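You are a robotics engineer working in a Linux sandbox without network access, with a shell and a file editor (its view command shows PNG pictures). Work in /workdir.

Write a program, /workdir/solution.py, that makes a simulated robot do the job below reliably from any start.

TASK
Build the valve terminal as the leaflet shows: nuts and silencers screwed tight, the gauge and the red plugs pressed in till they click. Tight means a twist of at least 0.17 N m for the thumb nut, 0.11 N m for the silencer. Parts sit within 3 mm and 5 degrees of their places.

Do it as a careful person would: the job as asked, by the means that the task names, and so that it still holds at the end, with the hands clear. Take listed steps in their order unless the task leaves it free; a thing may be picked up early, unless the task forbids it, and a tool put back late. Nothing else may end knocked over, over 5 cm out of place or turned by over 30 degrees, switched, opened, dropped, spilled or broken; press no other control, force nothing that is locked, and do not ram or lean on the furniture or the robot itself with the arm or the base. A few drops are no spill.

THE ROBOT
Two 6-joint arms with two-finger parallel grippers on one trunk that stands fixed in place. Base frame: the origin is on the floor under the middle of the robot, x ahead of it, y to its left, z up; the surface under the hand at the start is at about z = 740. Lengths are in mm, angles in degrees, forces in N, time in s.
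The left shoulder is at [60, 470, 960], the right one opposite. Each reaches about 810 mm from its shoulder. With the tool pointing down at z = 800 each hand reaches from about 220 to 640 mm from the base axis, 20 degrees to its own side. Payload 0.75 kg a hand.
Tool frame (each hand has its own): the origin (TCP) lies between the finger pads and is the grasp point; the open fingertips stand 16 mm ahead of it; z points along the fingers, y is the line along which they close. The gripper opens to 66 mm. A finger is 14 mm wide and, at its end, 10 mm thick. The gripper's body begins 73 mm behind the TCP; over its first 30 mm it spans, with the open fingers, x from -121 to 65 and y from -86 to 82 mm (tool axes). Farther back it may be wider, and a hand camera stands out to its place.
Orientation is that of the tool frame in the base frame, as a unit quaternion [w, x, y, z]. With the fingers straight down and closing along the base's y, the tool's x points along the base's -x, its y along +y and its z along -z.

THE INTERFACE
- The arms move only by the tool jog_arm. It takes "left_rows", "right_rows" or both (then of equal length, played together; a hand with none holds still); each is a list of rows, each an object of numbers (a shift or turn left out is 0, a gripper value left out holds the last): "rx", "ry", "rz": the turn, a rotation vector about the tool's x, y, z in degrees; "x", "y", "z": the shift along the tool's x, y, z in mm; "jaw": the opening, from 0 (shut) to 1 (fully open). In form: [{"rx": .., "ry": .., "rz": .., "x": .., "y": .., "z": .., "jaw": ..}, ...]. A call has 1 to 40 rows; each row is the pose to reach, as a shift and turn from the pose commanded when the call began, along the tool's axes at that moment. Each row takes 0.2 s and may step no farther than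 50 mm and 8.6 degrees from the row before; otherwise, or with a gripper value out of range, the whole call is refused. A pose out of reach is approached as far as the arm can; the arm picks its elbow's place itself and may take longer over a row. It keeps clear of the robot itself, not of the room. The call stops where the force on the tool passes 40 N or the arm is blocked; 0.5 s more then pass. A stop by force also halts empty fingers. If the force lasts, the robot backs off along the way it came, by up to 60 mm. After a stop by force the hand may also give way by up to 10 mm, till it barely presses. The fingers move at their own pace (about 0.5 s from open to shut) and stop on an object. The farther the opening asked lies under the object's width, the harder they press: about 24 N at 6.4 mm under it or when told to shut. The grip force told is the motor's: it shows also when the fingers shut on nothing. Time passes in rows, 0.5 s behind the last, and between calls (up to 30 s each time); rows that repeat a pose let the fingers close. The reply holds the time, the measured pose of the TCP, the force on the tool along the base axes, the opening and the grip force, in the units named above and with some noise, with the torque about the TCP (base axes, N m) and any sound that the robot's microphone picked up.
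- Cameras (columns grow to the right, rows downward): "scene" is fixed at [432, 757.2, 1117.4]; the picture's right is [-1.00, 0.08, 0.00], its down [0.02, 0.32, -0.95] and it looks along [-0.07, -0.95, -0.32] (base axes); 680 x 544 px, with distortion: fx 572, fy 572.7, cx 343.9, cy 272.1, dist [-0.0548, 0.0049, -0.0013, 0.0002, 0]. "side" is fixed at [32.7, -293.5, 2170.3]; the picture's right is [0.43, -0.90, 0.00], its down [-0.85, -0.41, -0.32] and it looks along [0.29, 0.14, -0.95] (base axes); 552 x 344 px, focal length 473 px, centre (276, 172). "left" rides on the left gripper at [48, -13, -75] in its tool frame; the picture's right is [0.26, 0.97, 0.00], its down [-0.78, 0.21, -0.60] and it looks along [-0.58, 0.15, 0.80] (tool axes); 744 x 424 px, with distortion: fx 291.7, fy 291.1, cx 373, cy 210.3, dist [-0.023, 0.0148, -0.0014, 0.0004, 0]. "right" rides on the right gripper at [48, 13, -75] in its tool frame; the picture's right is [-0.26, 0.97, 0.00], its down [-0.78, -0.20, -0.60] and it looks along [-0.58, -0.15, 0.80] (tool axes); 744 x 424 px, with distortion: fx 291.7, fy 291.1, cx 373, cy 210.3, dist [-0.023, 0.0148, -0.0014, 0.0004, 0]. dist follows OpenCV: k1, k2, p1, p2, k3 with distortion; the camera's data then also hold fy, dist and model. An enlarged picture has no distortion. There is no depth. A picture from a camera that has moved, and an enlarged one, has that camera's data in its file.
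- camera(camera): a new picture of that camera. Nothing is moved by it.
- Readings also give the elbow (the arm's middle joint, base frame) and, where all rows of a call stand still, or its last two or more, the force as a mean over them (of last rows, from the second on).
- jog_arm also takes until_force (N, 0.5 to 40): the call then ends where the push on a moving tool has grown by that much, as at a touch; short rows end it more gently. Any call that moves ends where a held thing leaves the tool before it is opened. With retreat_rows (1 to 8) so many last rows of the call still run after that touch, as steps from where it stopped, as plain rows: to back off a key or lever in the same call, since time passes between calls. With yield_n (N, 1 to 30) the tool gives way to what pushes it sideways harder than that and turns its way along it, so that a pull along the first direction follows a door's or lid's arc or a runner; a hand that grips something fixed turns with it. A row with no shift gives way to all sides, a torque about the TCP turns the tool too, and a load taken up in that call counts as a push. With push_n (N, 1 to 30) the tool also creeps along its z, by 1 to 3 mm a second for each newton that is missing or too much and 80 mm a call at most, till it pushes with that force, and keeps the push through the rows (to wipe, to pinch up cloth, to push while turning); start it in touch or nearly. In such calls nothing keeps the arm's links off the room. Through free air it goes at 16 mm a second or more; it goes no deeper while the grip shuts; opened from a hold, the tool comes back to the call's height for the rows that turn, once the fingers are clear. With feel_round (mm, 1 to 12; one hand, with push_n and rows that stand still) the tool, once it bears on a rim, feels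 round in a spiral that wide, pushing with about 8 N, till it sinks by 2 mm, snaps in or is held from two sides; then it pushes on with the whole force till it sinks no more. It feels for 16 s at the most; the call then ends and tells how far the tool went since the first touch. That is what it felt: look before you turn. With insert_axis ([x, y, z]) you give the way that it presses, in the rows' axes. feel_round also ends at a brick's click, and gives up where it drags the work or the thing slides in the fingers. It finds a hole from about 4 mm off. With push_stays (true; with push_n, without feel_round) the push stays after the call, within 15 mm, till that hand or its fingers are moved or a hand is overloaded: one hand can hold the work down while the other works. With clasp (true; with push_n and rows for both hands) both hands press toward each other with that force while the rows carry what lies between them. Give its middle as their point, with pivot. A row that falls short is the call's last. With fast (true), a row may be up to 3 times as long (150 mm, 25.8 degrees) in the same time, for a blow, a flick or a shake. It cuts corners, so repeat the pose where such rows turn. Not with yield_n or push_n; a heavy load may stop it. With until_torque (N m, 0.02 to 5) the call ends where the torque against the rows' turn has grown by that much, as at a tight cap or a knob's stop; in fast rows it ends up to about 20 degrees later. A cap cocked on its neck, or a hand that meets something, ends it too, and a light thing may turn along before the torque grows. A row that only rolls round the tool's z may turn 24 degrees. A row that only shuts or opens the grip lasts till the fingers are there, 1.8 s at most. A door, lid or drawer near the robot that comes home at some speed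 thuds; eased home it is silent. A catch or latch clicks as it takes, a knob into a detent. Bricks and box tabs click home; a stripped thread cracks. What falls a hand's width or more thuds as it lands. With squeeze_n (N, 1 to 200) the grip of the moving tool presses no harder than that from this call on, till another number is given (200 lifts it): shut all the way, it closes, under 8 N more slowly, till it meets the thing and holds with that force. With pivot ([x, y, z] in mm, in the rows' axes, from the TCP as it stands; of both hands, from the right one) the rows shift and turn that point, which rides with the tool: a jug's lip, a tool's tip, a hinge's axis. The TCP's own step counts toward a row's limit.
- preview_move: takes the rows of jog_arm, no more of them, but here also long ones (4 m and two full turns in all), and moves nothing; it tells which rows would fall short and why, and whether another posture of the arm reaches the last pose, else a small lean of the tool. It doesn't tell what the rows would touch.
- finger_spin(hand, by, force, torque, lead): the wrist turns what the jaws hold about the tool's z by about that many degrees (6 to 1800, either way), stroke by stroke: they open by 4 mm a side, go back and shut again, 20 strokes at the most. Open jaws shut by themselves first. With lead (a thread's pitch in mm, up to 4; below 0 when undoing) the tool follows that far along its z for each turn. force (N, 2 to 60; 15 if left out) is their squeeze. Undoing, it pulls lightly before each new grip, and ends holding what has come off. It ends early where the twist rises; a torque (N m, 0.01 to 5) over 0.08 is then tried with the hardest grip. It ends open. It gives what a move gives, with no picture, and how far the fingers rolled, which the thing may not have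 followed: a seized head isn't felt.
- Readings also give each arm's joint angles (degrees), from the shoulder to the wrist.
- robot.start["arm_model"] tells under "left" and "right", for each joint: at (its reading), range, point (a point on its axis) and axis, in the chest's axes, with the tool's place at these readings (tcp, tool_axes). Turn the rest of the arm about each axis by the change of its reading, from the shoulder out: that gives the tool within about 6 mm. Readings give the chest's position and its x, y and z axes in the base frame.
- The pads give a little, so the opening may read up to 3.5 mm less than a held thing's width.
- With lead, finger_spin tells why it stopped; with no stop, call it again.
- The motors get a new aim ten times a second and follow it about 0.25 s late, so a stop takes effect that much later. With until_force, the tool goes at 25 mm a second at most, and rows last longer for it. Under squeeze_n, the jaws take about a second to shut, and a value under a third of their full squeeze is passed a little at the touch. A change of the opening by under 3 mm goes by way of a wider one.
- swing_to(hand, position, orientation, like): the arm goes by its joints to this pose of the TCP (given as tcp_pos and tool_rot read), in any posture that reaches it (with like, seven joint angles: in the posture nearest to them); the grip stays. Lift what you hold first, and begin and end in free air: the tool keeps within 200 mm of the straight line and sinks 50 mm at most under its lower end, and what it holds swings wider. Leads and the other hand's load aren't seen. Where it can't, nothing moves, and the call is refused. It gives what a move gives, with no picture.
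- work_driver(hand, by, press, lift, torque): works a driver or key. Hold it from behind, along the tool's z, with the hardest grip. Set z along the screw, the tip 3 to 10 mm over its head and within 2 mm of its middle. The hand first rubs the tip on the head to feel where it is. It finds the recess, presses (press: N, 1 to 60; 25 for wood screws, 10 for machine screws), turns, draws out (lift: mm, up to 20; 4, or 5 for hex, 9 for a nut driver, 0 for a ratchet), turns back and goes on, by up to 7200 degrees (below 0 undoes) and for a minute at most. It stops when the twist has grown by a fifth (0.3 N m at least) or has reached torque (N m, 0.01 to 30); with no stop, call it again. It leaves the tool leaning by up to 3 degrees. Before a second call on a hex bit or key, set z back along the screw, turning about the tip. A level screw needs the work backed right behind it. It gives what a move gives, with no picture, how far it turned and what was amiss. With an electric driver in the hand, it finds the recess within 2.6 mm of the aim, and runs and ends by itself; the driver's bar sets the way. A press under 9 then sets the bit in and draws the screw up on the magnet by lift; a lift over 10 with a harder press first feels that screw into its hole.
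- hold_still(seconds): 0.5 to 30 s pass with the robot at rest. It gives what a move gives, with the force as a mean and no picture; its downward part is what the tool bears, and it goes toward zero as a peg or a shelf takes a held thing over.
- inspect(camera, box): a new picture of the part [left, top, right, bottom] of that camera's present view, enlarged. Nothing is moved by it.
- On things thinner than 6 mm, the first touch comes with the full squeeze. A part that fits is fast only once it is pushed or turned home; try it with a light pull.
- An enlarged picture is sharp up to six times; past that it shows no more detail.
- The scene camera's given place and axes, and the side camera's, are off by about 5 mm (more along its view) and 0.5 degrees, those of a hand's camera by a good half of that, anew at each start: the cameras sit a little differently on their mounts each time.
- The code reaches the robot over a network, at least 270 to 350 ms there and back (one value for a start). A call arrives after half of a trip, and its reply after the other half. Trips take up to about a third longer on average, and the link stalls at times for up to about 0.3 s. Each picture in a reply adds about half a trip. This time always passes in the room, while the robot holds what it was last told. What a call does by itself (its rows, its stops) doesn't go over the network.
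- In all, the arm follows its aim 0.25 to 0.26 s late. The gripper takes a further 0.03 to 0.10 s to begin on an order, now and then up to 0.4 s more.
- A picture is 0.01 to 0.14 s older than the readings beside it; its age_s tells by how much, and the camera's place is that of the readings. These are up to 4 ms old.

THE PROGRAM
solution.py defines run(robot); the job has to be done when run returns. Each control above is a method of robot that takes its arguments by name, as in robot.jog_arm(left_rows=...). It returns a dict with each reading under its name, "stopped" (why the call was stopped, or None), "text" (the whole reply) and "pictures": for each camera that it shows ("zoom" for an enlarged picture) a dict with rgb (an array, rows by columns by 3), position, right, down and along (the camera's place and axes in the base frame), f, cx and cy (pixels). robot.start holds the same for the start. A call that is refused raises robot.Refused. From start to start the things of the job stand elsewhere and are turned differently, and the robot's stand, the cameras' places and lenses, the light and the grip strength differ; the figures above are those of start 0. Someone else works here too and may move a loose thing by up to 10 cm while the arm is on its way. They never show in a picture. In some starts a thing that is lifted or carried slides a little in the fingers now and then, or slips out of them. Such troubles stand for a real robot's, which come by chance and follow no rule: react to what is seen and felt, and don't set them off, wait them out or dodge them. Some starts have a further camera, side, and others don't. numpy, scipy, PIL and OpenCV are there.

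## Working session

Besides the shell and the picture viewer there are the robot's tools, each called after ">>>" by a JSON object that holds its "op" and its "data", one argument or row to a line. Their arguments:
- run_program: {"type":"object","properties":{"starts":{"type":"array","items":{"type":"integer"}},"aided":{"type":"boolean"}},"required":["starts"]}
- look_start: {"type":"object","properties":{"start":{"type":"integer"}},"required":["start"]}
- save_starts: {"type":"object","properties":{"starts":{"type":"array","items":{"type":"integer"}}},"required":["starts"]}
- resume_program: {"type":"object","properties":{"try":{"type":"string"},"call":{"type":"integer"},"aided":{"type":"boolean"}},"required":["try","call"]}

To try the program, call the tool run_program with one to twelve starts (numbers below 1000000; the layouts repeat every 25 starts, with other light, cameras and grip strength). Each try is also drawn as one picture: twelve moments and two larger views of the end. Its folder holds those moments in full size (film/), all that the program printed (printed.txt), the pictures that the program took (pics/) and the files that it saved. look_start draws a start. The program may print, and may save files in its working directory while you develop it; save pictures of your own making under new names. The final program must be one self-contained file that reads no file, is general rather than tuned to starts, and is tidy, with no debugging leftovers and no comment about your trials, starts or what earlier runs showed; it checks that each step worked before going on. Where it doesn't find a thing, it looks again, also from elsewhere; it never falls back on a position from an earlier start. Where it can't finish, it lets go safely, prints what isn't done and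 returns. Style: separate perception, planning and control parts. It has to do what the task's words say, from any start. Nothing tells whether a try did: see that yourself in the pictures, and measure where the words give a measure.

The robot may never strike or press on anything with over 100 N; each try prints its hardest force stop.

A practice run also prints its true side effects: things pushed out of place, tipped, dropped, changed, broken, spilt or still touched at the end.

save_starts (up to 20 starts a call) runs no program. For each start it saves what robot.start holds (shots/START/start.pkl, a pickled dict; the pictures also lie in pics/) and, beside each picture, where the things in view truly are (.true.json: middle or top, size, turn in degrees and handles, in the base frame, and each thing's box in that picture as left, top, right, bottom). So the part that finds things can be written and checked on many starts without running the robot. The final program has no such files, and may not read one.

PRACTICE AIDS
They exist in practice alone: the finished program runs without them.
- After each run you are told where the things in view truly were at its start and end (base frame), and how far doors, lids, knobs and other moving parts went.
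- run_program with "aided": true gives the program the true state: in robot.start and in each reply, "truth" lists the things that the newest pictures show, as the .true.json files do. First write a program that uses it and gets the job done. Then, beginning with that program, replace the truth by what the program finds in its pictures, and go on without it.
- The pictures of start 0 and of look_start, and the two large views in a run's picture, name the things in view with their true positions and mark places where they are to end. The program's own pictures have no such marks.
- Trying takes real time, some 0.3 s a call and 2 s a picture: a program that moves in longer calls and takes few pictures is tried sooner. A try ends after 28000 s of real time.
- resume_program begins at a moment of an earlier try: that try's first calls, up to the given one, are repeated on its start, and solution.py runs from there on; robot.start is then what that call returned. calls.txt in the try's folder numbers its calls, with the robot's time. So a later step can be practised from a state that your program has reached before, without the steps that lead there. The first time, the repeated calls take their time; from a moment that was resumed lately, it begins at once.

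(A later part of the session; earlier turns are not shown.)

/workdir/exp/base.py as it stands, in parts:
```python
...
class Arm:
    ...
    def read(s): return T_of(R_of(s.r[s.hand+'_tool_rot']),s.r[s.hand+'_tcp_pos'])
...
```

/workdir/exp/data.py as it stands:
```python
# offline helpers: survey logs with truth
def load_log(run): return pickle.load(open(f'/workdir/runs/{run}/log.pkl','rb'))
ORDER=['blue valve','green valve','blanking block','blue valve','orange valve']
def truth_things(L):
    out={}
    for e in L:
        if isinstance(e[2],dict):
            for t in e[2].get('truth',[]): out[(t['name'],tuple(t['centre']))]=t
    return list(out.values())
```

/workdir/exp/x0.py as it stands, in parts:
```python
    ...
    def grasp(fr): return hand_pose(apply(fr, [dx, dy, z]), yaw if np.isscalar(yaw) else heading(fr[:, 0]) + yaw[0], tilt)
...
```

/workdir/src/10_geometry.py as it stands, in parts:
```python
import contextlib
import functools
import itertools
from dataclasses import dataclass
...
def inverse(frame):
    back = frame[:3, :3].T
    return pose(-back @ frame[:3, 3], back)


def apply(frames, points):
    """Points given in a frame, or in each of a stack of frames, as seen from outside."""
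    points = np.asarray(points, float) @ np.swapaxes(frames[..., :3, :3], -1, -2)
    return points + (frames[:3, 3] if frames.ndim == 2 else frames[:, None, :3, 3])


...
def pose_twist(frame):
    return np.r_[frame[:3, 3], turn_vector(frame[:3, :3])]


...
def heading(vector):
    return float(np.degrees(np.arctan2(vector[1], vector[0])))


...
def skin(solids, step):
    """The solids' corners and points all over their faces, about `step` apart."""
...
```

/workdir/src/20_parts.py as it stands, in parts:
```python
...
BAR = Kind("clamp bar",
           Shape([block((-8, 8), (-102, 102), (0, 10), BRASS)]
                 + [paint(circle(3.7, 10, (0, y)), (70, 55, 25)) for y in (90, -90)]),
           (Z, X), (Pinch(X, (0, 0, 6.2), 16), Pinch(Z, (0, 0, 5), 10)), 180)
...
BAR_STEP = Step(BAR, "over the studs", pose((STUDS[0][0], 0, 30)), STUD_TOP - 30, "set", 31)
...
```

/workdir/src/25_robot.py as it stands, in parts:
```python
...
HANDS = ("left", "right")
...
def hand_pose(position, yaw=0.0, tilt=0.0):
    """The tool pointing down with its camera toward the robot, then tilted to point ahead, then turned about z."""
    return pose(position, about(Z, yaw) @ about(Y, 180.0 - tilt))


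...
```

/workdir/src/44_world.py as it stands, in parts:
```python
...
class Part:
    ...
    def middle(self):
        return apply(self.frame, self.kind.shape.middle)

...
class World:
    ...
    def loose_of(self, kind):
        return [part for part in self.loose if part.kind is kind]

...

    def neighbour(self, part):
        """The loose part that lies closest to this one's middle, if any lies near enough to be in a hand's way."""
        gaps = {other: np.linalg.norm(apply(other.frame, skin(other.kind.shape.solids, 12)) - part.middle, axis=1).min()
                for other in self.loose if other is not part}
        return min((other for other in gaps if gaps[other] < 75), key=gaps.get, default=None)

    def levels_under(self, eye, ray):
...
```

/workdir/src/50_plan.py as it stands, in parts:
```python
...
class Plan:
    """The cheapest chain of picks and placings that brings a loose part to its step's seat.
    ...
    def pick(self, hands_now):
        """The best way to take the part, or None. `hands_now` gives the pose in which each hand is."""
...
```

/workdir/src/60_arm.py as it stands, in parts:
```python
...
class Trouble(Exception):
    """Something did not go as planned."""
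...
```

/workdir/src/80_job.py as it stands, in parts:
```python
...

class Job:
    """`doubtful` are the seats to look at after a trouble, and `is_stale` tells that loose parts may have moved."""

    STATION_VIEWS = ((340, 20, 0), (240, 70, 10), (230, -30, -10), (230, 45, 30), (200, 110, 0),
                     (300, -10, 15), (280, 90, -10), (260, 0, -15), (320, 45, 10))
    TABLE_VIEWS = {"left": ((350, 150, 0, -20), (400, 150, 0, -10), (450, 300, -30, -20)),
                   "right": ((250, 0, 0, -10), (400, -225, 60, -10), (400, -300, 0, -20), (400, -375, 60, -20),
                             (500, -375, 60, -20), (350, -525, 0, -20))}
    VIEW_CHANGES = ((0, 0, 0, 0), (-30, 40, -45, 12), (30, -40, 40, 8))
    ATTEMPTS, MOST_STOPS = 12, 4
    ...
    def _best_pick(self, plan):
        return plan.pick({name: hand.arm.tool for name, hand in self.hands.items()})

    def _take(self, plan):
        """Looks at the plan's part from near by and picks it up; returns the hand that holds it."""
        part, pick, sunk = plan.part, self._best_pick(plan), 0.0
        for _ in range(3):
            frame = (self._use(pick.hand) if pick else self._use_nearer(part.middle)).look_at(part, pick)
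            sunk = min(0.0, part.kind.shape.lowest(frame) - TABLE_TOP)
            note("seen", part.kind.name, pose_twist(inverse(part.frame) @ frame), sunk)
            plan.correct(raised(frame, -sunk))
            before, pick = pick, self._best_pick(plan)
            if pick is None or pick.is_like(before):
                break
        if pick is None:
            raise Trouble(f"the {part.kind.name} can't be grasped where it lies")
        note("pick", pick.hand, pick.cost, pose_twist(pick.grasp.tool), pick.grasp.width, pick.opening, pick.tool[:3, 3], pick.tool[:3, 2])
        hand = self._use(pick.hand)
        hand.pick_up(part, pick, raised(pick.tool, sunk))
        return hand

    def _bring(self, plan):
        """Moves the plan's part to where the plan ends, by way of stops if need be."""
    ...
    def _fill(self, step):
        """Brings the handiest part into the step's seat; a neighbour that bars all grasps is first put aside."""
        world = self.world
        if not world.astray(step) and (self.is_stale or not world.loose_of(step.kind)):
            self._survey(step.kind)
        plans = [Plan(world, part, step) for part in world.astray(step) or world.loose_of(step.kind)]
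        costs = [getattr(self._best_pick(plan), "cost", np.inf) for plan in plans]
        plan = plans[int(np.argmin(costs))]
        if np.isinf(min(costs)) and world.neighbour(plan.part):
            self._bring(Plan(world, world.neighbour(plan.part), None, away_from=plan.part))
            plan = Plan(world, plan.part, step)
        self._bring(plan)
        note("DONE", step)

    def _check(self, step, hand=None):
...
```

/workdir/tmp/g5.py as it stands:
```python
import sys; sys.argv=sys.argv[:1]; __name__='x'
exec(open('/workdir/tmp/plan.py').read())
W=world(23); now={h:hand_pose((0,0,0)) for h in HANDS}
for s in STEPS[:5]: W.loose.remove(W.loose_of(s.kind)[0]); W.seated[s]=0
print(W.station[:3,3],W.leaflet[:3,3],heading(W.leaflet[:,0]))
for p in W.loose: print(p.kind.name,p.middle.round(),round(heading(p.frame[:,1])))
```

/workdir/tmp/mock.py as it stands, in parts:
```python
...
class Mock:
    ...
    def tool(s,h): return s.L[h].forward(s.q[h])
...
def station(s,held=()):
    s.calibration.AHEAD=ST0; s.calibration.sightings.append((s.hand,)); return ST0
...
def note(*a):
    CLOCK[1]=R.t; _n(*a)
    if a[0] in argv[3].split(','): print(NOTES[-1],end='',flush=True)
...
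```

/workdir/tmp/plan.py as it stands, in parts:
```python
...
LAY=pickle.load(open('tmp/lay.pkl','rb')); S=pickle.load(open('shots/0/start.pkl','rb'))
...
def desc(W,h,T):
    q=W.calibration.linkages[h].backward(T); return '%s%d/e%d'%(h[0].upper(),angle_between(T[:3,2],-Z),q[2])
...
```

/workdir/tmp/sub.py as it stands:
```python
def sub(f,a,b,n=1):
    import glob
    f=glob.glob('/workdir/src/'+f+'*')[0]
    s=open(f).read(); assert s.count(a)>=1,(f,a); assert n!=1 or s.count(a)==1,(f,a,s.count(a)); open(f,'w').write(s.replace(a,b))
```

```bash
cd /workdir && cat src/70_skills.py
```

```text
# ======================================================================================
# Control: what one hand does with its camera's help
# ======================================================================================

class Hand:
    """`part` is what the hand carries, by `grasp`; meanwhile it is not among the world's loose parts."""

    PARKING = {"left": hand_pose((330, 420, 1030)), "right": hand_pose((330, -480, 1030))}
    SEAT_VIEWS = ((200, 45, 22), (200, 10, 15), (210, 80, 10))
    OFFSETS = ((0, 0), (0, 0), (0.9, 0), (-0.9, 0), (0, 0.9), (0, -0.9))
    BAR_OFFSETS = ((0, 0), (0, 0), (0, 2), (0, -2), (0, 4), (0, -4), (0.9, 1), (-0.9, -1), (-0.9, 3), (0.9, -3))
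    PUSHES = (12.0, 20.0)
    FIRST_STROKE = 150.0

    def __init__(self, robot, name, world):
        self.name, self.world = name, world
        self.arm = Arm(robot, name, world.calibration)
        self.eye = Eye(robot, self.arm, world)
        self.part, self.grasp = None, None

    @property
    def load(self):
        return Body(self.part.kind.shape, self.arm.tool @ inverse(self.grasp.tool))

    @property
    def tip(self):
        """The held part's foot in the tool's frame."""
        return inverse(self.grasp.tool)[:3, 3]

    @property
    def lever(self):
        return 0.0 if self.part.kind.is_round else self.part.kind.shape.radius * 0.7

    def _outline(self, opening):
        points = [finger_points(opening), HOUSING_POINTS]
        if self.part is not None:
            points.append(apply(inverse(self.grasp.tool), skin(self.part.kind.shape.solids, 10)))
        return np.concatenate(points)

    def move_to(self, tool, opening=None, stay_clear=False):
        """Goes to the pose over all that is known, or to a clear pose straight above it."""
        arm, offsets = self.arm, self.world.calibration.offsets(self.name)
        terrain = Terrain(self.world.bodies())
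        points = self._outline(max(arm.opening, opening or 0))
        if stay_clear:
            tool = raised(tool, max(terrain.lift(apply(tool, points)), 0))
        arm.travel(route(terrain, arm.linkage, arm.joints + offsets, arm.joints_for(tool) + offsets, points),
                   tool, opening)

    def rise(self):
        self.move_to(raised(self.arm.tool, 30), stay_clear=True)

    def park(self):
        if np.linalg.norm(self.arm.miss(self.PARKING[self.name])[:3]) > 60:
            self.move_to(self.PARKING[self.name])

    def look_at(self, part, pick):
        """Where the part lies, as seen on the way to that pick, or without one from anywhere near."""
        tool = (pick.tool @ pose((0, 0, -60)) if pick else
                view_pose(self.world.calibration, self.name, part.middle, *self.SEAT_VIEWS[0]))
        self.move_to(tool, FULL_OPENING, stay_clear=True)
        frame = self.eye.loose_part(part)
        if frame is None:
            raise Trouble(f"the {part.kind.name} is not where it was")
        return frame

    def reach(self, tool, opening):
        """Brings the open fingers to that pose from above."""
        above = 6 - Terrain(self.world.bodies()).gap(apply(tool, finger_points(opening)), Terrain.WIDE)
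        self.move_to(raised(tool, above), opening)
        self.lower(tool, above)

    def lower(self, tool, above):
        """Lowers the open fingers to the pose from so far above it, and once more if they come to rest amiss."""
        arm = self.arm
        for _ in range(3):
            arm.arrive(raised(tool, above))
            if arm.descend(tool, give=6) > 4:
                raise Trouble(f"the {self.name} fingers met something on their way down")
            arm.relax()
            note("lowered", arm.miss(tool))
            if abs(arm.height_over(tool)) < 2.5 and arm.aside_of(tool) < 3:
                return

    def pick_up(self, part, pick, tool):
        """Shuts the fingers on the part with the hand at `tool`, lifts it and sees how it is held."""
        arm = self.arm
        self.world.failed_picks.append(tool)
        self.reach(tool, pick.opening)
        miss = inverse(tool) @ arm.tool
        arm.grip(0)
        note("gripped", arm.opening, pick.grasp.width, pose_twist(miss))
        if not -4.5 < arm.opening - pick.grasp.width < (9 if pick.opening == FULL_OPENING else 2.5):
            arm.grip(pick.opening)
            raise Trouble(f"the fingers did not shut on the {part.kind.name} as they should")
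        self.world.failed_picks.pop()
        self.world.loose.remove(part)
        self.part, self.grasp = part, Grasp(pick.grasp.tool @ pose(miss[:3, 3] * [1, 0, 1]), pick.grasp.width)
        self.rise()
        self.eye.shoot_load(self.load)
        self._confirm_grasp()

    def _renew_grasp(self):
        """Takes the grasp from the last pictures; returns whether they show the part in the fingers."""
        frame = self.eye.held_part(self.part.kind, self.load.frame) if self.arm.opening > self.grasp.width - 5 else None
        if frame is not None:
            note("held", pose_twist(inverse(self.grasp.tool) @ inverse(frame) @ self.arm.tool))
            self.grasp = Grasp(inverse(frame) @ self.arm.tool, self.grasp.width)
        return frame is not None

    def _confirm_grasp(self):
        if not self._renew_grasp():
            raise Trouble(f"the {self.part.kind.name} does not show in the fingers")

    def let_go(self, room, relax=True):
        """Takes the load off what the fingers hold, opens them by that much and rises clear."""
        if relax:
            self.arm.relax()
        self.arm.grip(self.arm.opening + 1 + room)
        self.rise()

    def set_down(self, frame):
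        """Lowers the held part onto a free spot till it touches; from higher up when it can't be seen well."""
        self.move_to(frame @ self.grasp.tool, stay_clear=True)
        self.eye.shoot_load(self.load)
        doubt = 5 if self._renew_grasp() else 15
        tool = frame @ self.grasp.tool
        self.move_to(raised(tool, 2 * doubt + 4))
        self.arm.arrive(raised(tool, 2 * doubt), self.tip)
        note("set down", self.arm.descend(tool, self.tip, self.lever, to=-doubt, give=1.5))
        self.part.frame = self.load.frame
        self.world.loose.append(self.part)
        self.part = None
        self.let_go(Plan.PICK_ROOM)

    def get_free(self):
        """Puts aside what the hand carries, and leaves it open and clear of all."""
        if self.part is not None and self.arm.opening > 4:
            self.rise()
            plan = Plan(self.world, self.part, None)
            frame, _ = plan.place(self.name, self.grasp)
            self.set_down(plan.anywhere(self.name, self.grasp) if frame is None else frame)
        self.part = None
        if self.arm.is_squeezing:
            self.let_go(Plan.SEAT_ROOM)

    def install(self, step, seat):
        """Brings the held part into that pose in the station, or onto its thread there, and lets go."""
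        enter = {"set": self._set, "press": self._press, "screw": self._start_thread}[step.fixing]
        can_turn = step.thread is not None and self.grasp.is_upright
        if can_turn:
            strokes = Strokes.plan(self.world, self.name, step)
            roll = self.arm.roll_for(self.world.station @ seat @ self.grasp.tool)
            seat = seat @ yawed(roll - max(min(roll, strokes.last - self.FIRST_STROKE), strokes.first))
        for offset in self.BAR_OFFSETS if step is BAR_STEP else self.OFFSETS:
            if enter(step, self._line_up(step, moved(seat, (*offset, 0)))):
                break
        else:
            raise Trouble(f"the {step.kind.name} does not go in")
        axis, self.part = self.load.frame, None
        self.world.seated[step] = step.start_height
        if can_turn:
            angle = min(strokes.last - self.arm.roll, self.FIRST_STROKE)
            self.arm.lean()
            self.arm.swivel(pose(axis[:3, 3]), -angle)
            self.world.seated[step] -= step.thread.pitch * angle / 360
            note("first stroke", angle, strokes.first, strokes.last, self.arm.twist)
        self.let_go(Plan.SEAT_ROOM, relax=step.fixing != "press")
        if step.fixing == "press" and self.arm.has_clicked:
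            self.world.fast.add(step)

    def _line_up(self, step, seat):
        """Brings the part close over the way into its seat; returns the hand's pose at which it would be home."""
        arm = self.arm
        self.move_to(raised(self.world.station @ seat @ self.grasp.tool, step.entry), stay_clear=True)
        station = self.eye.station_past(self.load)
        self._confirm_grasp()
        tool = station @ seat @ self.grasp.tool
        arm.arrive(raised(tool, arm.height_over(tool, self.tip) - 4), self.tip)
        arm.descend(tool, self.tip, self.lever, to=step.entry + 7)
        return self.eye.station_past(self.load) @ seat @ self.grasp.tool

    def _set(self, step, tool):
        """Lowers the part onto its pins or studs and lets them guide it home; returns whether it went all the way."""
        arm = self.arm
        height = arm.descend(tool, self.tip, self.lever, to=step.entry - 4, give=3)
        note("set", height, arm.miss(tool, self.tip))
        if height > step.entry - 2.5:
            return False
        tool = moved(tool, -arm.miss(tool, self.tip)[:3] * [1, 1, 0])
        for give in (4, 12):
            height = arm.descend(tool, self.tip, self.lever, to=-2, give=give)
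            note("set on", height, arm.miss(tool, self.tip))
            if height < 2.5:
                return True
        return False

    def _press(self, step, tool):
        """Presses the part into its port; returns whether it clicked."""
        self.arm.heard = ""
        height = self.arm.descend(tool, self.tip, self.lever, to=step.entry - 3, give=1.5)
        note("press", height, self.arm.miss(tool, self.tip))
        for force in self.PUSHES:
            if not self.arm.has_clicked:
                self.arm.feel_in(force)
                note("pressed", force, self.arm.miss(tool, self.tip), self.arm.heard)
        return self.arm.has_clicked

    def _start_thread(self, step, tool):
        """Lowers the part till it bears on its thread; returns whether it got there."""
        length = step.thread.length
        height = self.arm.descend(tool, self.tip, self.lever, to=length - 1, give=2)
        note("thread", height, self.arm.miss(tool, self.tip))
        highest = length + 0.4 * (step.entry - length)
        if height > highest and self.arm.feel_in(self.PUSHES[0]):
            highest = length + 3.5
        note("felt", highest, self.arm.miss(tool, self.tip))
        return self.arm.height_over(tool, self.tip) < highest and self.arm.aside_of(tool, self.tip) < 5

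    def check_seat(self, step):
        """Looks at the step's seat, from elsewhere too if need be, and notes in the world what is there."""
        world, sightings = self.world, []
        world.expect_seated(step)
        for view in self.SEAT_VIEWS:
            target = apply(world.station @ step.seat, (0, 0, 20))
            self.move_to(view_pose(world.calibration, self.name, target, *view), FULL_OPENING, stay_clear=True)
            offset = self.eye.seated_part(step)
            note("check", step, world.seated[step], None if offset is None else pose_twist(offset))
            if offset is not None and step.sits_right(offset) and (step.fixing != "press" or step in world.fast):
                world.see_height(step, offset[2, 3])
                return
            sightings += [] if offset is None else [offset]
        if step not in world.fast or len(sightings) > 1:
            world.unseat(step, sightings[-1] if sightings else None)


# ======================================================================================
# Control: screwing
# ======================================================================================

class Screwing:
    """Turns a part that sits on its thread, stroke by stroke, and counts the turns to know its height."""

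    RESISTANCE = 0.1
    SNUG, TO_SPARE = 0.12, 0.08
    WAITING_HEIGHT, EASED_HEIGHT = 0.7, 0.33

    def __init__(self, hand, step):
        self.hand, self.arm, self.world, self.step = hand, hand.arm, hand.world, step
        self.strokes = Strokes.plan(self.world, hand.name, step)
        self.height = self.world.seated[step]
        self.per_mm = 360 / step.thread.pitch
        self.has_hold = False

    @contextlib.contextmanager
    def _counting(self):
        begin = self.arm.roll
        try:
            yield
        finally:
            self.height -= (self.arm.roll - begin) / self.per_mm
            self.world.seated[self.step] = max(self.height, 0.0)

    def _take_hold(self, roll):
        """Shuts the fingers on the part anew, with the wrist at that roll."""
        arm, strokes = self.arm, self.strokes
        tool = raised(strokes.tool, self.world.seated[self.step]) @ yawed(roll)
        if self.has_hold:
            arm.relax()
            arm.grip(strokes.opening)
            arm.swing(arm.resting_aim(arm.joints_for(tool)))
            note("back", arm.miss(tool), arm.twist)
            if not -1.5 < arm.height_over(tool) < 2.5 or arm.aside_of(tool) > 2.5:
                self.hand.lower(tool, 9)
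        else:
            self.hand.reach(tool, strokes.opening)
        arm.grip(0)
        note("hold", arm.miss(tool), arm.opening)
        self.has_hold = True
        if not -4 < arm.opening - self.step.kind.pinches[0].width < 2:
            raise Trouble(f"the fingers did not shut on {self.step} as they should")
        if self.height > self.step.thread.length - 1:
            arm.lean()

    def _make_room(self, angle):
        """Takes a new hold unless the present one can be turned onward by that angle."""
        if not self.has_hold or self.strokes.last - self.arm.roll < angle:
            self._take_hold(self.strokes.first)

    def _turn_down(self, to):
        """Turns the part down to that height, slowly near its seat; returns whether it resisted before."""
        while (self.height - to) * self.per_mm > 10:
            self._make_room(20)
            free = (self.height - 0.5) * self.per_mm
            most, pace = (free, 22) if free > 30 else (225, 6)
            angle = min(most, (self.height - to) * self.per_mm, self.strokes.last - self.arm.roll)
            with self._counting():
                resisted = self.arm.spin(angle, pace, self.RESISTANCE)
            note("spin", angle, pace, resisted, self.height, self.arm.twist, self.arm.miss(raised(self.strokes.tool, self.height))[:3], self.arm.opening)
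            if resisted:
                return True
        return False

    def _wrench(self, twist):
        """Turns on in small steps till the part has twice held that twist; returns the twists that it held."""
        self._make_room(42)
        twists = np.zeros(0)
        with self._counting():
            while len(twists) < 7 and np.sum(twists > twist) < 2:
                twists = np.r_[twists, self.arm.wrench(6)]
        note("wrench", twists, self.arm.friction, self.height, self.arm.miss(raised(self.strokes.tool, self.height))[:3], self.arm.opening, self.arm.heard)
        self.arm.relax()
        return twists

    def _drive(self, to, twist, to_spare=0.0):
        """Turns the part down to that height or till it holds that twist; returns whether it held it."""
        slips = 0
        while slips < 3 and self._turn_down(to):
            twists = self._wrench(twist + to_spare)
            if np.sum(twists > twist + to_spare / (1 + slips)) >= 2:
                return True
            slips += np.median(twists) > 0.5 * twist
        return False

    def _ease(self, to):
        """Turns the part back up to that height."""
        while (angle := (to - self.height) * self.per_mm) > 10:
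            if not self.has_hold or self.arm.roll - self.strokes.first < 20:
                self._take_hold(min(self.strokes.first + angle + 5, self.strokes.last))
            with self._counting():
                self.arm.spin(max(-angle, self.strokes.first - self.arm.roll), 12)
            note("eased", self.height)

    def tighten(self):
        """Turns the part home; returns whether it then held the twist that counts as tight."""
        is_tight = self._drive(-2.0, self.step.thread.twist, self.TO_SPARE)
        self.world.seated[self.step] = 0.0
        return is_tight

    def run_near(self):
        """Turns the part down till it stands a little above its seat."""
        self._drive(self.WAITING_HEIGHT, self.SNUG)

    def run_home_and_ease(self):
        """Turns the part home and a little way back."""
        self._drive(-2.0, self.SNUG)
        self._ease(self.height + self.EASED_HEIGHT + np.clip(-self.height, 0, 0.3))

    def loosen(self):
        self._ease(self.height + self.step.thread.pitch)
```

```bash
cd /workdir && cat src/46_eye.py; cat exp/cfg.py; cat mk
```

```text
class Eye:
    """What the camera on one hand tells of the station, of a loose part and of the part in the hand."""

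    def __init__(self, robot, arm, world):
        self.robot, self.arm, self.world = robot, arm, world
        self.hand, self.calibration = arm.hand, world.calibration
        self.mat_colour = np.array(MAT)
        self.pictures = []

    @property
    def camera(self):
        return self.calibration.camera(self.hand, self.arm.joints)

    def _fingers(self):
        return Body(Shape(finger_solids(self.arm.opening)), self.arm.tool)

    def shoot(self, focus=None, margin=14.0):
        """Takes a picture, and an enlarged one of what it shows of the body in focus."""
        wide = Picture(self.robot.camera(camera=self.hand)["pictures"][self.hand])
        self.arm.joints = self.calibration.joints_of_picture(self.hand, wide, self.arm.joints)
        if wide.mat_colour() is not None:
            self.mat_colour = wide.mat_colour()
        self.pictures = [wide]
        if focus is not None:
            shape = focus.shape
            around = shape.middle + (shape.corners - shape.middle) * (1 + margin / shape.radius)
            pixels = wide.project(apply(inverse(self.camera) @ focus.frame, around))
            self._enlarge(pixels[wide.shows(pixels, -40)])
        for picture in self.pictures:
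            picture.balance(self.mat_colour)

    def _enlarge(self, pixels):
        whole = self.pictures[0].size
        share = np.max(np.ptp(pixels, axis=0) / whole) if len(pixels) else 1.0
        if share < 0.85:
            size = whole * max(share, 1 / 6)
            corner = np.clip((pixels.min(0) + pixels.max(0) - size) / 2, 0, whole - size)
            box = np.r_[corner, corner + size].round().astype(int).tolist()
            self.pictures.append(Picture(self.robot.inspect(camera=self.hand, box=box)["pictures"]["zoom"]))

    def view(self):
        """A new wide picture in which to look for loose parts."""
        self.shoot()
        view = View(self.pictures[0], self.camera)
        view.add(self._fingers(), colours_known=False)
        for body in self.world.fixtures():
            view.add(body)
        return view

    def _in_view(self, bodies):
        """The bodies and the fingers in the camera's frame."""
        return [Body(body.shape, inverse(self.camera) @ body.frame) for body in bodies + [self._fingers()]]

    def _fit(self, shape, guess, prior, others, slack, pictures=None):
        """Fits a shape to the last pictures; `guess` and `others` are given in the base frame, the fit in the camera's."""
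        back = inverse(self.camera)
        fit = fit_shape(pictures or self.pictures, shape, back @ guess, prior, self._in_view(others), back[:3, 2], slack)
        note_fit(self, shape, back @ guess, fit, self._in_view(others))
        return fit

    def _try(self, kind, guess, doubt, axes, others, slack):
        """Fits a part from a guess with that doubt along these axes. The bar's ends are looked for all along it."""
        into_part = np.kron(np.eye(2), guess[:3, :3].T @ axes)
        fit_from = functools.partial(self._fit, kind.shape, prior=into_part @ spread(*doubt) @ into_part.T, others=others,
                                     slack=max(slack, 2 * doubt[0]), pictures=self.pictures[::-1])
        fit = fit_from(guess)
        slide = bar_slide(self.pictures[0], fit.frame, self._in_view(others)) if kind is BAR else 0
        if abs(slide) > 3:
            note("slide", slide)
            slid = fit_from(self.camera @ fit.frame @ pose(slide * Y))
            return slid if slid.support > fit.support + 0.03 else fit
        return fit

    def _fit_part(self, kind, rounds, axes, others, slack, is_resting=False):
        """The pose of a part, or None. Rounds of guesses, each with its doubt, are tried till one fits well.

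        The first round is favoured, and for a resting part so is a pose that is upright and neither hovers nor sinks."""
        best, best_merit = None, 0.45
        for index, tries in enumerate(rounds):
            for guess, doubt in tries:
                fit = self._try(kind, guess, doubt, axes, others, slack)
                merit = fit.support - 0.12 * bool(index)
                if is_resting:
                    hovering = abs(kind.shape.lowest(self.camera @ fit.frame) - kind.shape.lowest(guess))
                    merit -= 0.035 * max(hovering - 2, 0) + 0.04 * (guess[2, 2] < 0.9)
                if merit > best_merit and fit.samples >= 40:
                    best, best_merit = fit.frame, merit
            if best_merit > 0.72:
                break
        if kind is GAUGE and best is not None and best[:3, 2] @ unit(best[:3, 3]) < -0.3:
            best = best @ yawed(dial_turn(self.pictures[-1], best))
        return None if best is None else self.camera @ best

    def station(self, held=()):
        """The station's pose as the last pictures show it, or None. Each sighting improves the calibration."""
        if self.calibration.knows(self.hand):
            seen, prior = self.calibration.expect(self.hand, self.arm.joints)
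        else:
            seen, prior = find_port_grid(self.pictures[0], self.camera), spread(4, 4, 8, 5, 8, 2)
            if seen is None:
                return None
        for slack in (2 * np.sqrt(prior[0, 0] + prior[1, 1]), 3):
            shift = self.camera @ seen @ inverse(self.world.station)
            others = [Body(body.shape, shift @ body.frame) for body in self.world.fixtures(without=MANIFOLD)]
            fit = self._fit(MANIFOLD, self.camera @ seen, prior, others + list(held), slack)
            seen = fit.frame
            if slack < 4 and fit.support > 0.72:
                self.calibration.learn(self.hand, self.arm.joints, fit)
                return self.camera @ fit.frame
        return None

    def loose_part(self, part):
        """Where and how a loose part lies, from near by; None when it is not there."""
        kind = part.kind
        self.shoot(Body(kind.shape, part.frame))
        level_axis = min(part.frame[:3, :2].T, key=lambda axis: abs(axis[2]))
        spot = pose((*part.middle[:2], kind.shape.lowest(part.frame))) @ yawed(heading(level_axis))
        at_rest = []
        for rest in kind.rests():
            yaws = range(0, 360, 90 if not kind.is_round else 360 if abs(rest[2, 2]) > 0.9 else 40)
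            at_rest.append([(spot @ yawed(yaw) @ rest, (5, 5, 1.5, 1, 1, 15)) for yaw in yaws])
        likely = [(part.frame, (5, 5, 1.5, 0.4, 0.4, 5))] + ([] if part.frame[2, 2] > 0.995 else at_rest.pop(0))
        rounds = [likely, [(part.frame, (7, 7, 4, 5, 5, 10))], *at_rest]
        frame = self._fit_part(kind, rounds, np.eye(3), self.world.bodies(without=part), 10, is_resting=True)
        note_truth("loose", part.kind, frame, self)
        return frame

    def shoot_load(self, load):
        self.shoot(load, margin=18)

    def station_past(self, load):
        """The station's pose in new pictures of the held part, or else the pose that is known."""
        in_tool = inverse(self.arm.tool) @ load.frame
        self.shoot_load(load)
        station = self.station([Body(load.shape, self.arm.tool @ in_tool)])
        return self.world.station if station is None else station

    def held_part(self, kind, guess):
        """Where the last pictures show the part in the hand; None when they don't."""
        tool = self.arm.tool
        doubts = [(1.5, 0.7, 0.7 if kind.is_round else 1.5, 0.7, 2, 2), (5, 1.5, 5, 2, 10, 6)]
        frame = self._fit_part(kind, [[(guess, doubt)] for doubt in doubts], tool[:3, :3], self.world.bodies(), 3)
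        if frame is not None and kind in (NUT, PLUG):
            # The fingers hide its sides, so the picture gives its direction but not its distance.
            middle, expected = (apply(place, kind.shape.middle) for place in (frame, guess))
            ray = middle - self.camera[:3, 3]
            frame = moved(frame, ray * ((expected - middle) @ tool[:3, 2]) / (ray @ tool[:3, 2]))
        note_truth("held", kind, frame, self)
        return frame

    def seated_part(self, step):
        """The pose of the step's part in the frame of its seat; None when it isn't near where it should be."""
        place = raised(step.seat, self.world.seated[step])
        self.shoot(Body(step.kind.shape, self.world.station @ place))
        station = self.station()
        station = self.world.station if station is None else station
        rounds = [[(station @ place, doubt)] for doubt in ((0.4, 0.4, 2, 1.5, 1.5, 1.5), (4, 4, 6, 8, 8, 8))]
        frame = self._fit_part(step.kind, rounds, np.eye(3), self.world.bodies(without=step), 3)
        note_truth("seat", step.kind, frame, self)
        return None if frame is None else inverse(station @ step.seat) @ frame
TIME_CAP[0] = 3500
#!/bin/bash
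# mk [extra files] : builds a development solution.py
cd /workdir; cat src/[1-8]*.py exp/dev.py exp/main.py "$@" > solution.py; python3 -m py_compile solution.py
```

```bash
cd /workdir && cat > tmp/g6.py <<'EOF'
exec(open('/workdir/tmp/g5.py').read())
bar=W.loose_of(BAR)[0]
def cost():
    P=Plan(W,bar,BAR_STEP); pk=P.pick(now)
    return None if pk is None else (pk.hand, round(pk.cost,1), pose_twist(inverse(bar.frame)@pk.tool@inverse(pk.grasp.tool)).round(), desc(W,pk.hand,pk.tool))
print('all',cost())
for p in list(W.loose):
    if p is bar: continue
    if np.linalg.norm(p.middle-bar.middle)<220:
        W.loose.remove(p); print('without',p.kind.name,p.middle.round(),cost()); W.loose.append(p)
keep=list(W.loose); W.loose=[bar]; print('none',cost())
W.leaflet=None; print('no leaflet',cost())
EOF
time ./py tmp/g6.py; ls shots/23/pics
```

```text
[423.61 -37.97 776.  ] [ 797. -134.  740.] -8.0
clamp bar [604. -19. 745.] 82
thumb nut [533. -93. 749.] -64
silencer [ 590. -266.  762.] -102
red plug [ 431. -471.  754.] -54
thumb nut [ 515. -219.  749.] -103
silencer [ 601. -462.  762.] 66
red plug [ 561. -179.  754.] 111
gauge [ 347. -352.  757.] -9
all None
without thumb nut [533. -93. 749.] ('right', np.float64(14.5), array([-12.,   4.,   0.,  -0.,   0., -20.]), 'R45/e52')
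without thumb nut [ 515. -219.  749.] None
without red plug [ 561. -179.  754.] None
none ('right', np.float64(14.4), array([-12.,   4.,   0.,  -0.,   0., -20.]), 'R45/e52')
no leaflet ('right', np.float64(14.4), array([-12.,   4.,   0.,  -0.,   0., -20.]), 'R45/e52')
000_left.json
000_left.png
000_left.true.json
000_right.json
000_right.png
000_right.true.json
000_scene.json
000_scene.png
000_scene.true.json
000_side.json
000_side.png
000_side.true.json
real	0m3.715s
user	0m3.190s
sys	0m0.395s
```

```bash
cd /workdir && cat > tmp/ed.py <<'EOF'
import sys; sys.path.insert(0,'/workdir/tmp')
from sub import sub
sub('10','import contextlib\n','import contextlib\nimport copy\n')
sub('44','''    def neighbour(self, part):
        """The loose part that lies closest to this one's middle, if any lies near enough to be in a hand's way."""
        gaps = {other: np.linalg.norm(apply(other.frame, skin(other.kind.shape.solids, 12)) - part.middle, axis=1).min()
                for other in self.loose if other is not part}
        return min((other for other in gaps if gaps[other] < 75), key=gaps.get, default=None)
''','''    def neighbours(self, part):
        """The loose parts that lie near enough to this one to be in a hand's way, the nearest first."""
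        gaps = {other: np.linalg.norm(other.outline[:, None] - part.outline, axis=2).min()
                for other in self.loose if other is not part}
        return sorted((other for other in gaps if gaps[other] < 100), key=gaps.get)

    def lacking(self, part):
        """The world as it would be without that loose part."""
        world = copy.copy(self)
        world.loose = [other for other in self.loose if other is not part]
        return world
''')
sub('44','''    @property
    def is_upright(self):
        return self.frame[2, 2] > 0.9
''','''    @property
    def outline(self):
        return apply(self.frame, skin(self.kind.shape.solids, 12))

    @property
    def is_upright(self):
        return self.frame[2, 2] > 0.9
''')
sub('80','''class Job:
''','''class NoGrasp(Trouble):
    """No hand can get at a part."""


class Job:
''')
sub('80','''            raise Trouble(f"the {part.kind.name} can't be grasped where it lies")''','''            raise NoGrasp(f"the {part.kind.name} can't be grasped where it lies")''')
sub('80','''        costs = [getattr(self._best_pick(plan), "cost", np.inf) for plan in plans]
        plan = plans[int(np.argmin(costs))]
        if np.isinf(min(costs)) and world.neighbour(plan.part):
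            self._bring(Plan(world, world.neighbour(plan.part), None, away_from=plan.part))
            plan = Plan(world, plan.part, step)
        self._bring(plan)
        note("DONE", step)
''','''        plan = min(plans, key=lambda plan: getattr(self._best_pick(plan), "cost", np.inf))
        try:
            self._bring(plan)
        except NoGrasp:
            neighbours = world.neighbours(plan.part)
            if not neighbours:
                raise
            obstacles = (other for other in neighbours if self._best_pick(Plan(world.lacking(other), plan.part, step)))
            self._bring(Plan(world, next(obstacles, neighbours[0]), None, away_from=plan.part))
            self._bring(Plan(world, plan.part, step))
        note("DONE", step)
''')
EOF
./py tmp/ed.py && ./mk exp/cfg.py && (timeout 560 ./py tmp/mock.py 23 0.0 "TROUBLE" > tmp/m23.txt 2>&1 & timeout 560 ./py tmp/mock.py 13 0.0 "TROUBLE" > tmp/m13.txt 2>&1; wait; tail -n 12 tmp/m23.txt tmp/m13.txt)
```

```text
==> tmp/m23.txt <==
The valve terminal is built.
1981.3875512875477 dict_values([0, np.float64(3.8534098256423926e-05), 0, np.float64(0.00011658089579052147)])

==> tmp/m13.txt <==
[0 2443] TROUBLE the red plug in the near port of the blanked place the red plug can't be grasped where it lies
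Trouble with the red plug in the near port of the blanked place: the red plug can't be grasped where it lies.
[0 2502] TROUBLE the red plug in the near port of the blanked place the red plug can't be grasped where it lies
Trouble with the red plug in the near port of the blanked place: the red plug can't be grasped where it lies.
[0 2562] TROUBLE the red plug in the near port of the blanked place the red plug can't be grasped where it lies
Trouble with the red plug in the near port of the blanked place: the red plug can't be grasped where it lies.
[0 2621] TROUBLE the red plug in the near port of the blanked place the red plug can't be grasped where it lies
Trouble with the red plug in the near port of the blanked place: the red plug can't be grasped where it lies.
[0 2680] TROUBLE the red plug in the near port of the blanked place the red plug can't be grasped where it lies
Stopped: 12 attempts at the red plug in the near port of the blanked place have failed.
Not done: the red plug in the near port of the blanked place.
2684.491395678008 dict_values([0, np.float64(7.21730375300162e-05), np.float64(0.000118948541988178), np.float64(4.155731304180676e-05)])
```

```bash
cd /workdir && cat > tmp/g7.py <<'EOF'
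import sys; sys.argv=sys.argv[:1]; __name__='x'
exec(open('/workdir/tmp/plan.py').read())
W=world(13); now={h:hand_pose((0,0,0)) for h in HANDS}
print(W.station[:3,3],W.leaflet[:3,3],heading(W.leaflet[:,0]))
for p in W.loose: print(p.kind.name,p.middle.round(),round(heading(p.frame[:,1])), p.frame[:3,2].round(2), apply(inverse(W.station),p.middle).round())
print([t for t in LAY[13] if t['name']=='blanking plug'])
EOF
./py tmp/g7.py; ./nt 027_start88 0 3000 | grep -n "red plug" | head -30; head -30 tmp/m13.txt
```

```text
[423.71 -88.35 776.  ] [ 779. -242.  740.] 0.0
blue valve [505. -73. 763.] -36 [0. 0. 1.] [ 81.  15. -13.]
green valve [381. 137. 763.] -60 [0. 0. 1.] [-43. 225. -13.]
blanking block [345. 217. 757.] 155 [0. 0. 1.] [-79. 305. -19.]
blue valve [651. 183. 763.] 47 [0. 0. 1.] [227. 271. -13.]
orange valve [472. 118. 763.] 115 [0. 0. 1.] [ 48. 206. -13.]
clamp bar [600. -30. 745.] -95 [0. 0. 1.] [176.  58. -31.]
thumb nut [ 636. -350.  749.] 5 [0. 0. 1.] [ 212. -262.  -27.]
silencer [ 654. -499.  762.] 41 [0. 0. 1.] [ 230. -411.  -14.]
red plug [ 495. -142.  754.] 30 [0. 0. 1.] [ 71. -54. -22.]
thumb nut [ 636. -257.  749.] -62 [0. 0. 1.] [ 212. -169.  -27.]
silencer [ 342. -385.  762.] 110 [0. 0. 1.] [ -82. -297.  -14.]
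red plug [ 494. -171.  746.] -75 [0.97 0.26 0.  ] [ 70. -83. -30.]
gauge [ 541. -302.  757.] 79 [0. 0. 1.] [ 117. -214.  -19.]
[{'name': 'blanking plug', 'centre': [495.0, -142.0, 754.0], 'size': [12.0, 12.0, 27.0], 'yaw': -150.0, 'tilt': 0, 'foot_top_z': [740.0, 767.0]}, {'name': 'blanking plug', 'centre': [494.0, -171.0, 746.0], 'size': [12.0, 12.0, 27.0], 'yaw': 105.0, 'tilt': 90, 'foot_top_z': [737.0, 755.0], 'box': [170, 131, 180, 138]}]
321:[1144 2118] truth loose right red plug [-0.64 -3.97 0.12] yaw 63.79 tilt 0.17 0 [495.0, -142.0, 754.0] -150.0
322:[1144 2118] seen red plug [0.16 -0.73 1.11 0.1 -0.13 3.79] 0.0
329:[1182 2175] truth seat right red plug [0.74 -2.37 -1.37] yaw 64.82 tilt 0.3 0 [377.0, -88.0, 793.0] -155.0
330:[1182 2175] check the red plug in the far port of the blanked place 0.0 [0.03 -0.02 1.93 -0.34 -0.07 0.1]
331:[1185 2180] truth seat right red plug [0.46 -2.63 -1.77] yaw 64.89 tilt 0.21 0 [377.0, -88.0, 793.0] -155.0
332:[1185 2180] check the red plug in the far port of the blanked place 0.0 [0.07 -0.09 1.86 -0.08 0.1 0.14]
333:[1188 2187] truth seat right red plug [1.09 -2.92 -2.17] yaw 64.7 tilt 0.33 0 [377.0, -88.0, 793.0] -155.0
334:[1188 2187] check the red plug in the far port of the blanked place 0.0 [0.04 -0.01 1.66 0.19 0.28 -0.02]
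335:[1188 2187] TROUBLE the red plug in the far port of the blanked place the red plug in the far port of the blanked place does not sit right
336:[1191 2199] truth loose right red plug [0.73 -2.74 -2.49] yaw 64.09 tilt 0.37 0 [377.0, -88.0, 793.0] -155.0
337:[1191 2199] seen red plug [-0.06 -0.03 -0.24 0.12 -0.08 -0.57] 0.0
343:[1232 2256] truth seat right red plug [0.73 -2.68 0.08] yaw 43.75 tilt 0.63 0 [377.0, -88.0, 791.0] -134.0
344:[1232 2256] check the red plug in the far port of the blanked place 0.0 [-0.04 -0. 1.56 0.4 -0.61 0.03]
345:[1232 2256] DONE the red plug in the far port of the blanked place
347:[1252 2313] stock [('red plug', 494.0, -174.0, 744.0)]
348:[1255 2328] truth loose right red plug [-0.03 -3.6 -2.03] yaw 1.15 tilt 89.94 90 [494.0, -171.0, 746.0] 105.0
349:[1255 2328] seen red plug [-0.36 0.07 -0.49 -0.25 0.06 0.] -2.06
353:[1265 2342] TROUBLE the red plug in the near port of the blanked place the fingers did not shut on the red plug as they should
355:[1286 2400] stock [('red plug', 488.0, -157.0, 744.0)]
356:[1289 2415] truth loose right red plug [-0.15 -3.84 -2.12] yaw 172.34 tilt 89.95 90 [488.0, -153.0, 746.0] -73.0
357:[1289 2415] seen red plug [-0.44 -0.23 -0.48 -0.73 0.05 -0.01] -2.15
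362:[1323 2463] truth loose right red plug [-0.39 -3.61 -3.6] yaw -72.79 tilt 90.12 90 [505.0, -277.0, 746.0] -151.0
363:[1323 2463] seen red plug [0.61 -0.93 -0.46 -0.53 0.05 -0.02] -3.65
364:[1327 2474] truth loose right red plug [0.56 -6.04 -2.07] yaw -120.35 tilt 89.79 90 [505.0, -277.0, 746.0] -151.0
365:[1327 2474] seen red plug [-2.19 0.35 2.59 -0.05 0.33 -0.01] -2.11
370:[1358 2520] truth loose right red plug [-0.79 -4.31 -1.04] yaw 137.17 tilt 0.2 0 [505.0, -339.0, 754.0] -134.0
371:[1358 2520] seen red plug [-0.96 -0.63 0.08 -0.05 -0.2 2.54] -0.55
382:[1412 2633] truth seat right red plug [0.72 -2.34 0.22] yaw 89.61 tilt 0.75 0 [353.0, -88.0, 791.0] 180.0
383:[1412 2633] check the red plug in the near port of the blanked place 0.0 [-0.19 0.05 1.62 0.63 -0.26 -0.06]
384:[1412 2633] DONE the red plug in the near port of the blanked place
Trouble with the clamp bar over the studs: the clamp bar does not show in the fingers.
[0 775] TROUBLE the clamp bar over the studs the clamp bar does not show in the fingers
Trouble with the red plug in the near port of the blanked place: the red plug can't be grasped where it lies.
[0 2027] TROUBLE the red plug in the near port of the blanked place the red plug can't be grasped where it lies
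Trouble with the red plug in the near port of the blanked place: the red plug can't be grasped where it lies.
[0 2086] TROUBLE the red plug in the near port of the blanked place the red plug can't be grasped where it lies
Trouble with the red plug in the near port of the blanked place: the red plug can't be grasped where it lies.
[0 2146] TROUBLE the red plug in the near port of the blanked place the red plug can't be grasped where it lies
Trouble with the red plug in the near port of the blanked place: the red plug can't be grasped where it lies.
[0 2205] TROUBLE the red plug in the near port of the blanked place the red plug can't be grasped where it lies
Trouble with the red plug in the near port of the blanked place: the red plug can't be grasped where it lies.
[0 2265] TROUBLE the red plug in the near port of the blanked place the red plug can't be grasped where it lies
Trouble with the red plug in the near port of the blanked place: the red plug can't be grasped where it lies.
[0 2324] TROUBLE the red plug in the near port of the blanked place the red plug can't be grasped where it lies
Trouble with the red plug in the near port of the blanked place: the red plug can't be grasped where it lies.
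[0 2383] TROUBLE the red plug in the near port of the blanked place the red plug can't be grasped where it lies
Trouble with the red plug in the near port of the blanked place: the red plug can't be grasped where it lies.
[0 2443] TROUBLE the red plug in the near port of the blanked place the red plug can't be grasped where it lies
Trouble with the red plug in the near port of the blanked place: the red plug can't be grasped where it lies.
[0 2502] TROUBLE the red plug in the near port of the blanked place the red plug can't be grasped where it lies
Trouble with the red plug in the near port of the blanked place: the red plug can't be grasped where it lies.
[0 2562] TROUBLE the red plug in the near port of the blanked place the red plug can't be grasped where it lies
Trouble with the red plug in the near port of the blanked place: the red plug can't be grasped where it lies.
[0 2621] TROUBLE the red plug in the near port of the blanked place the red plug can't be grasped where it lies
Trouble with the red plug in the near port of the blanked place: the red plug can't be grasped where it lies.
[0 2680] TROUBLE the red plug in the near port of the blanked place the red plug can't be grasped where it lies
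Stopped: 12 attempts at the red plug in the near port of the blanked place have failed.
Not done: the red plug in the near port of the blanked place.
2684.491395678008 dict_values([0, np.float64(7.21730375300162e-05), np.float64(0.000118948541988178), np.float64(4.155731304180676e-05)])
```

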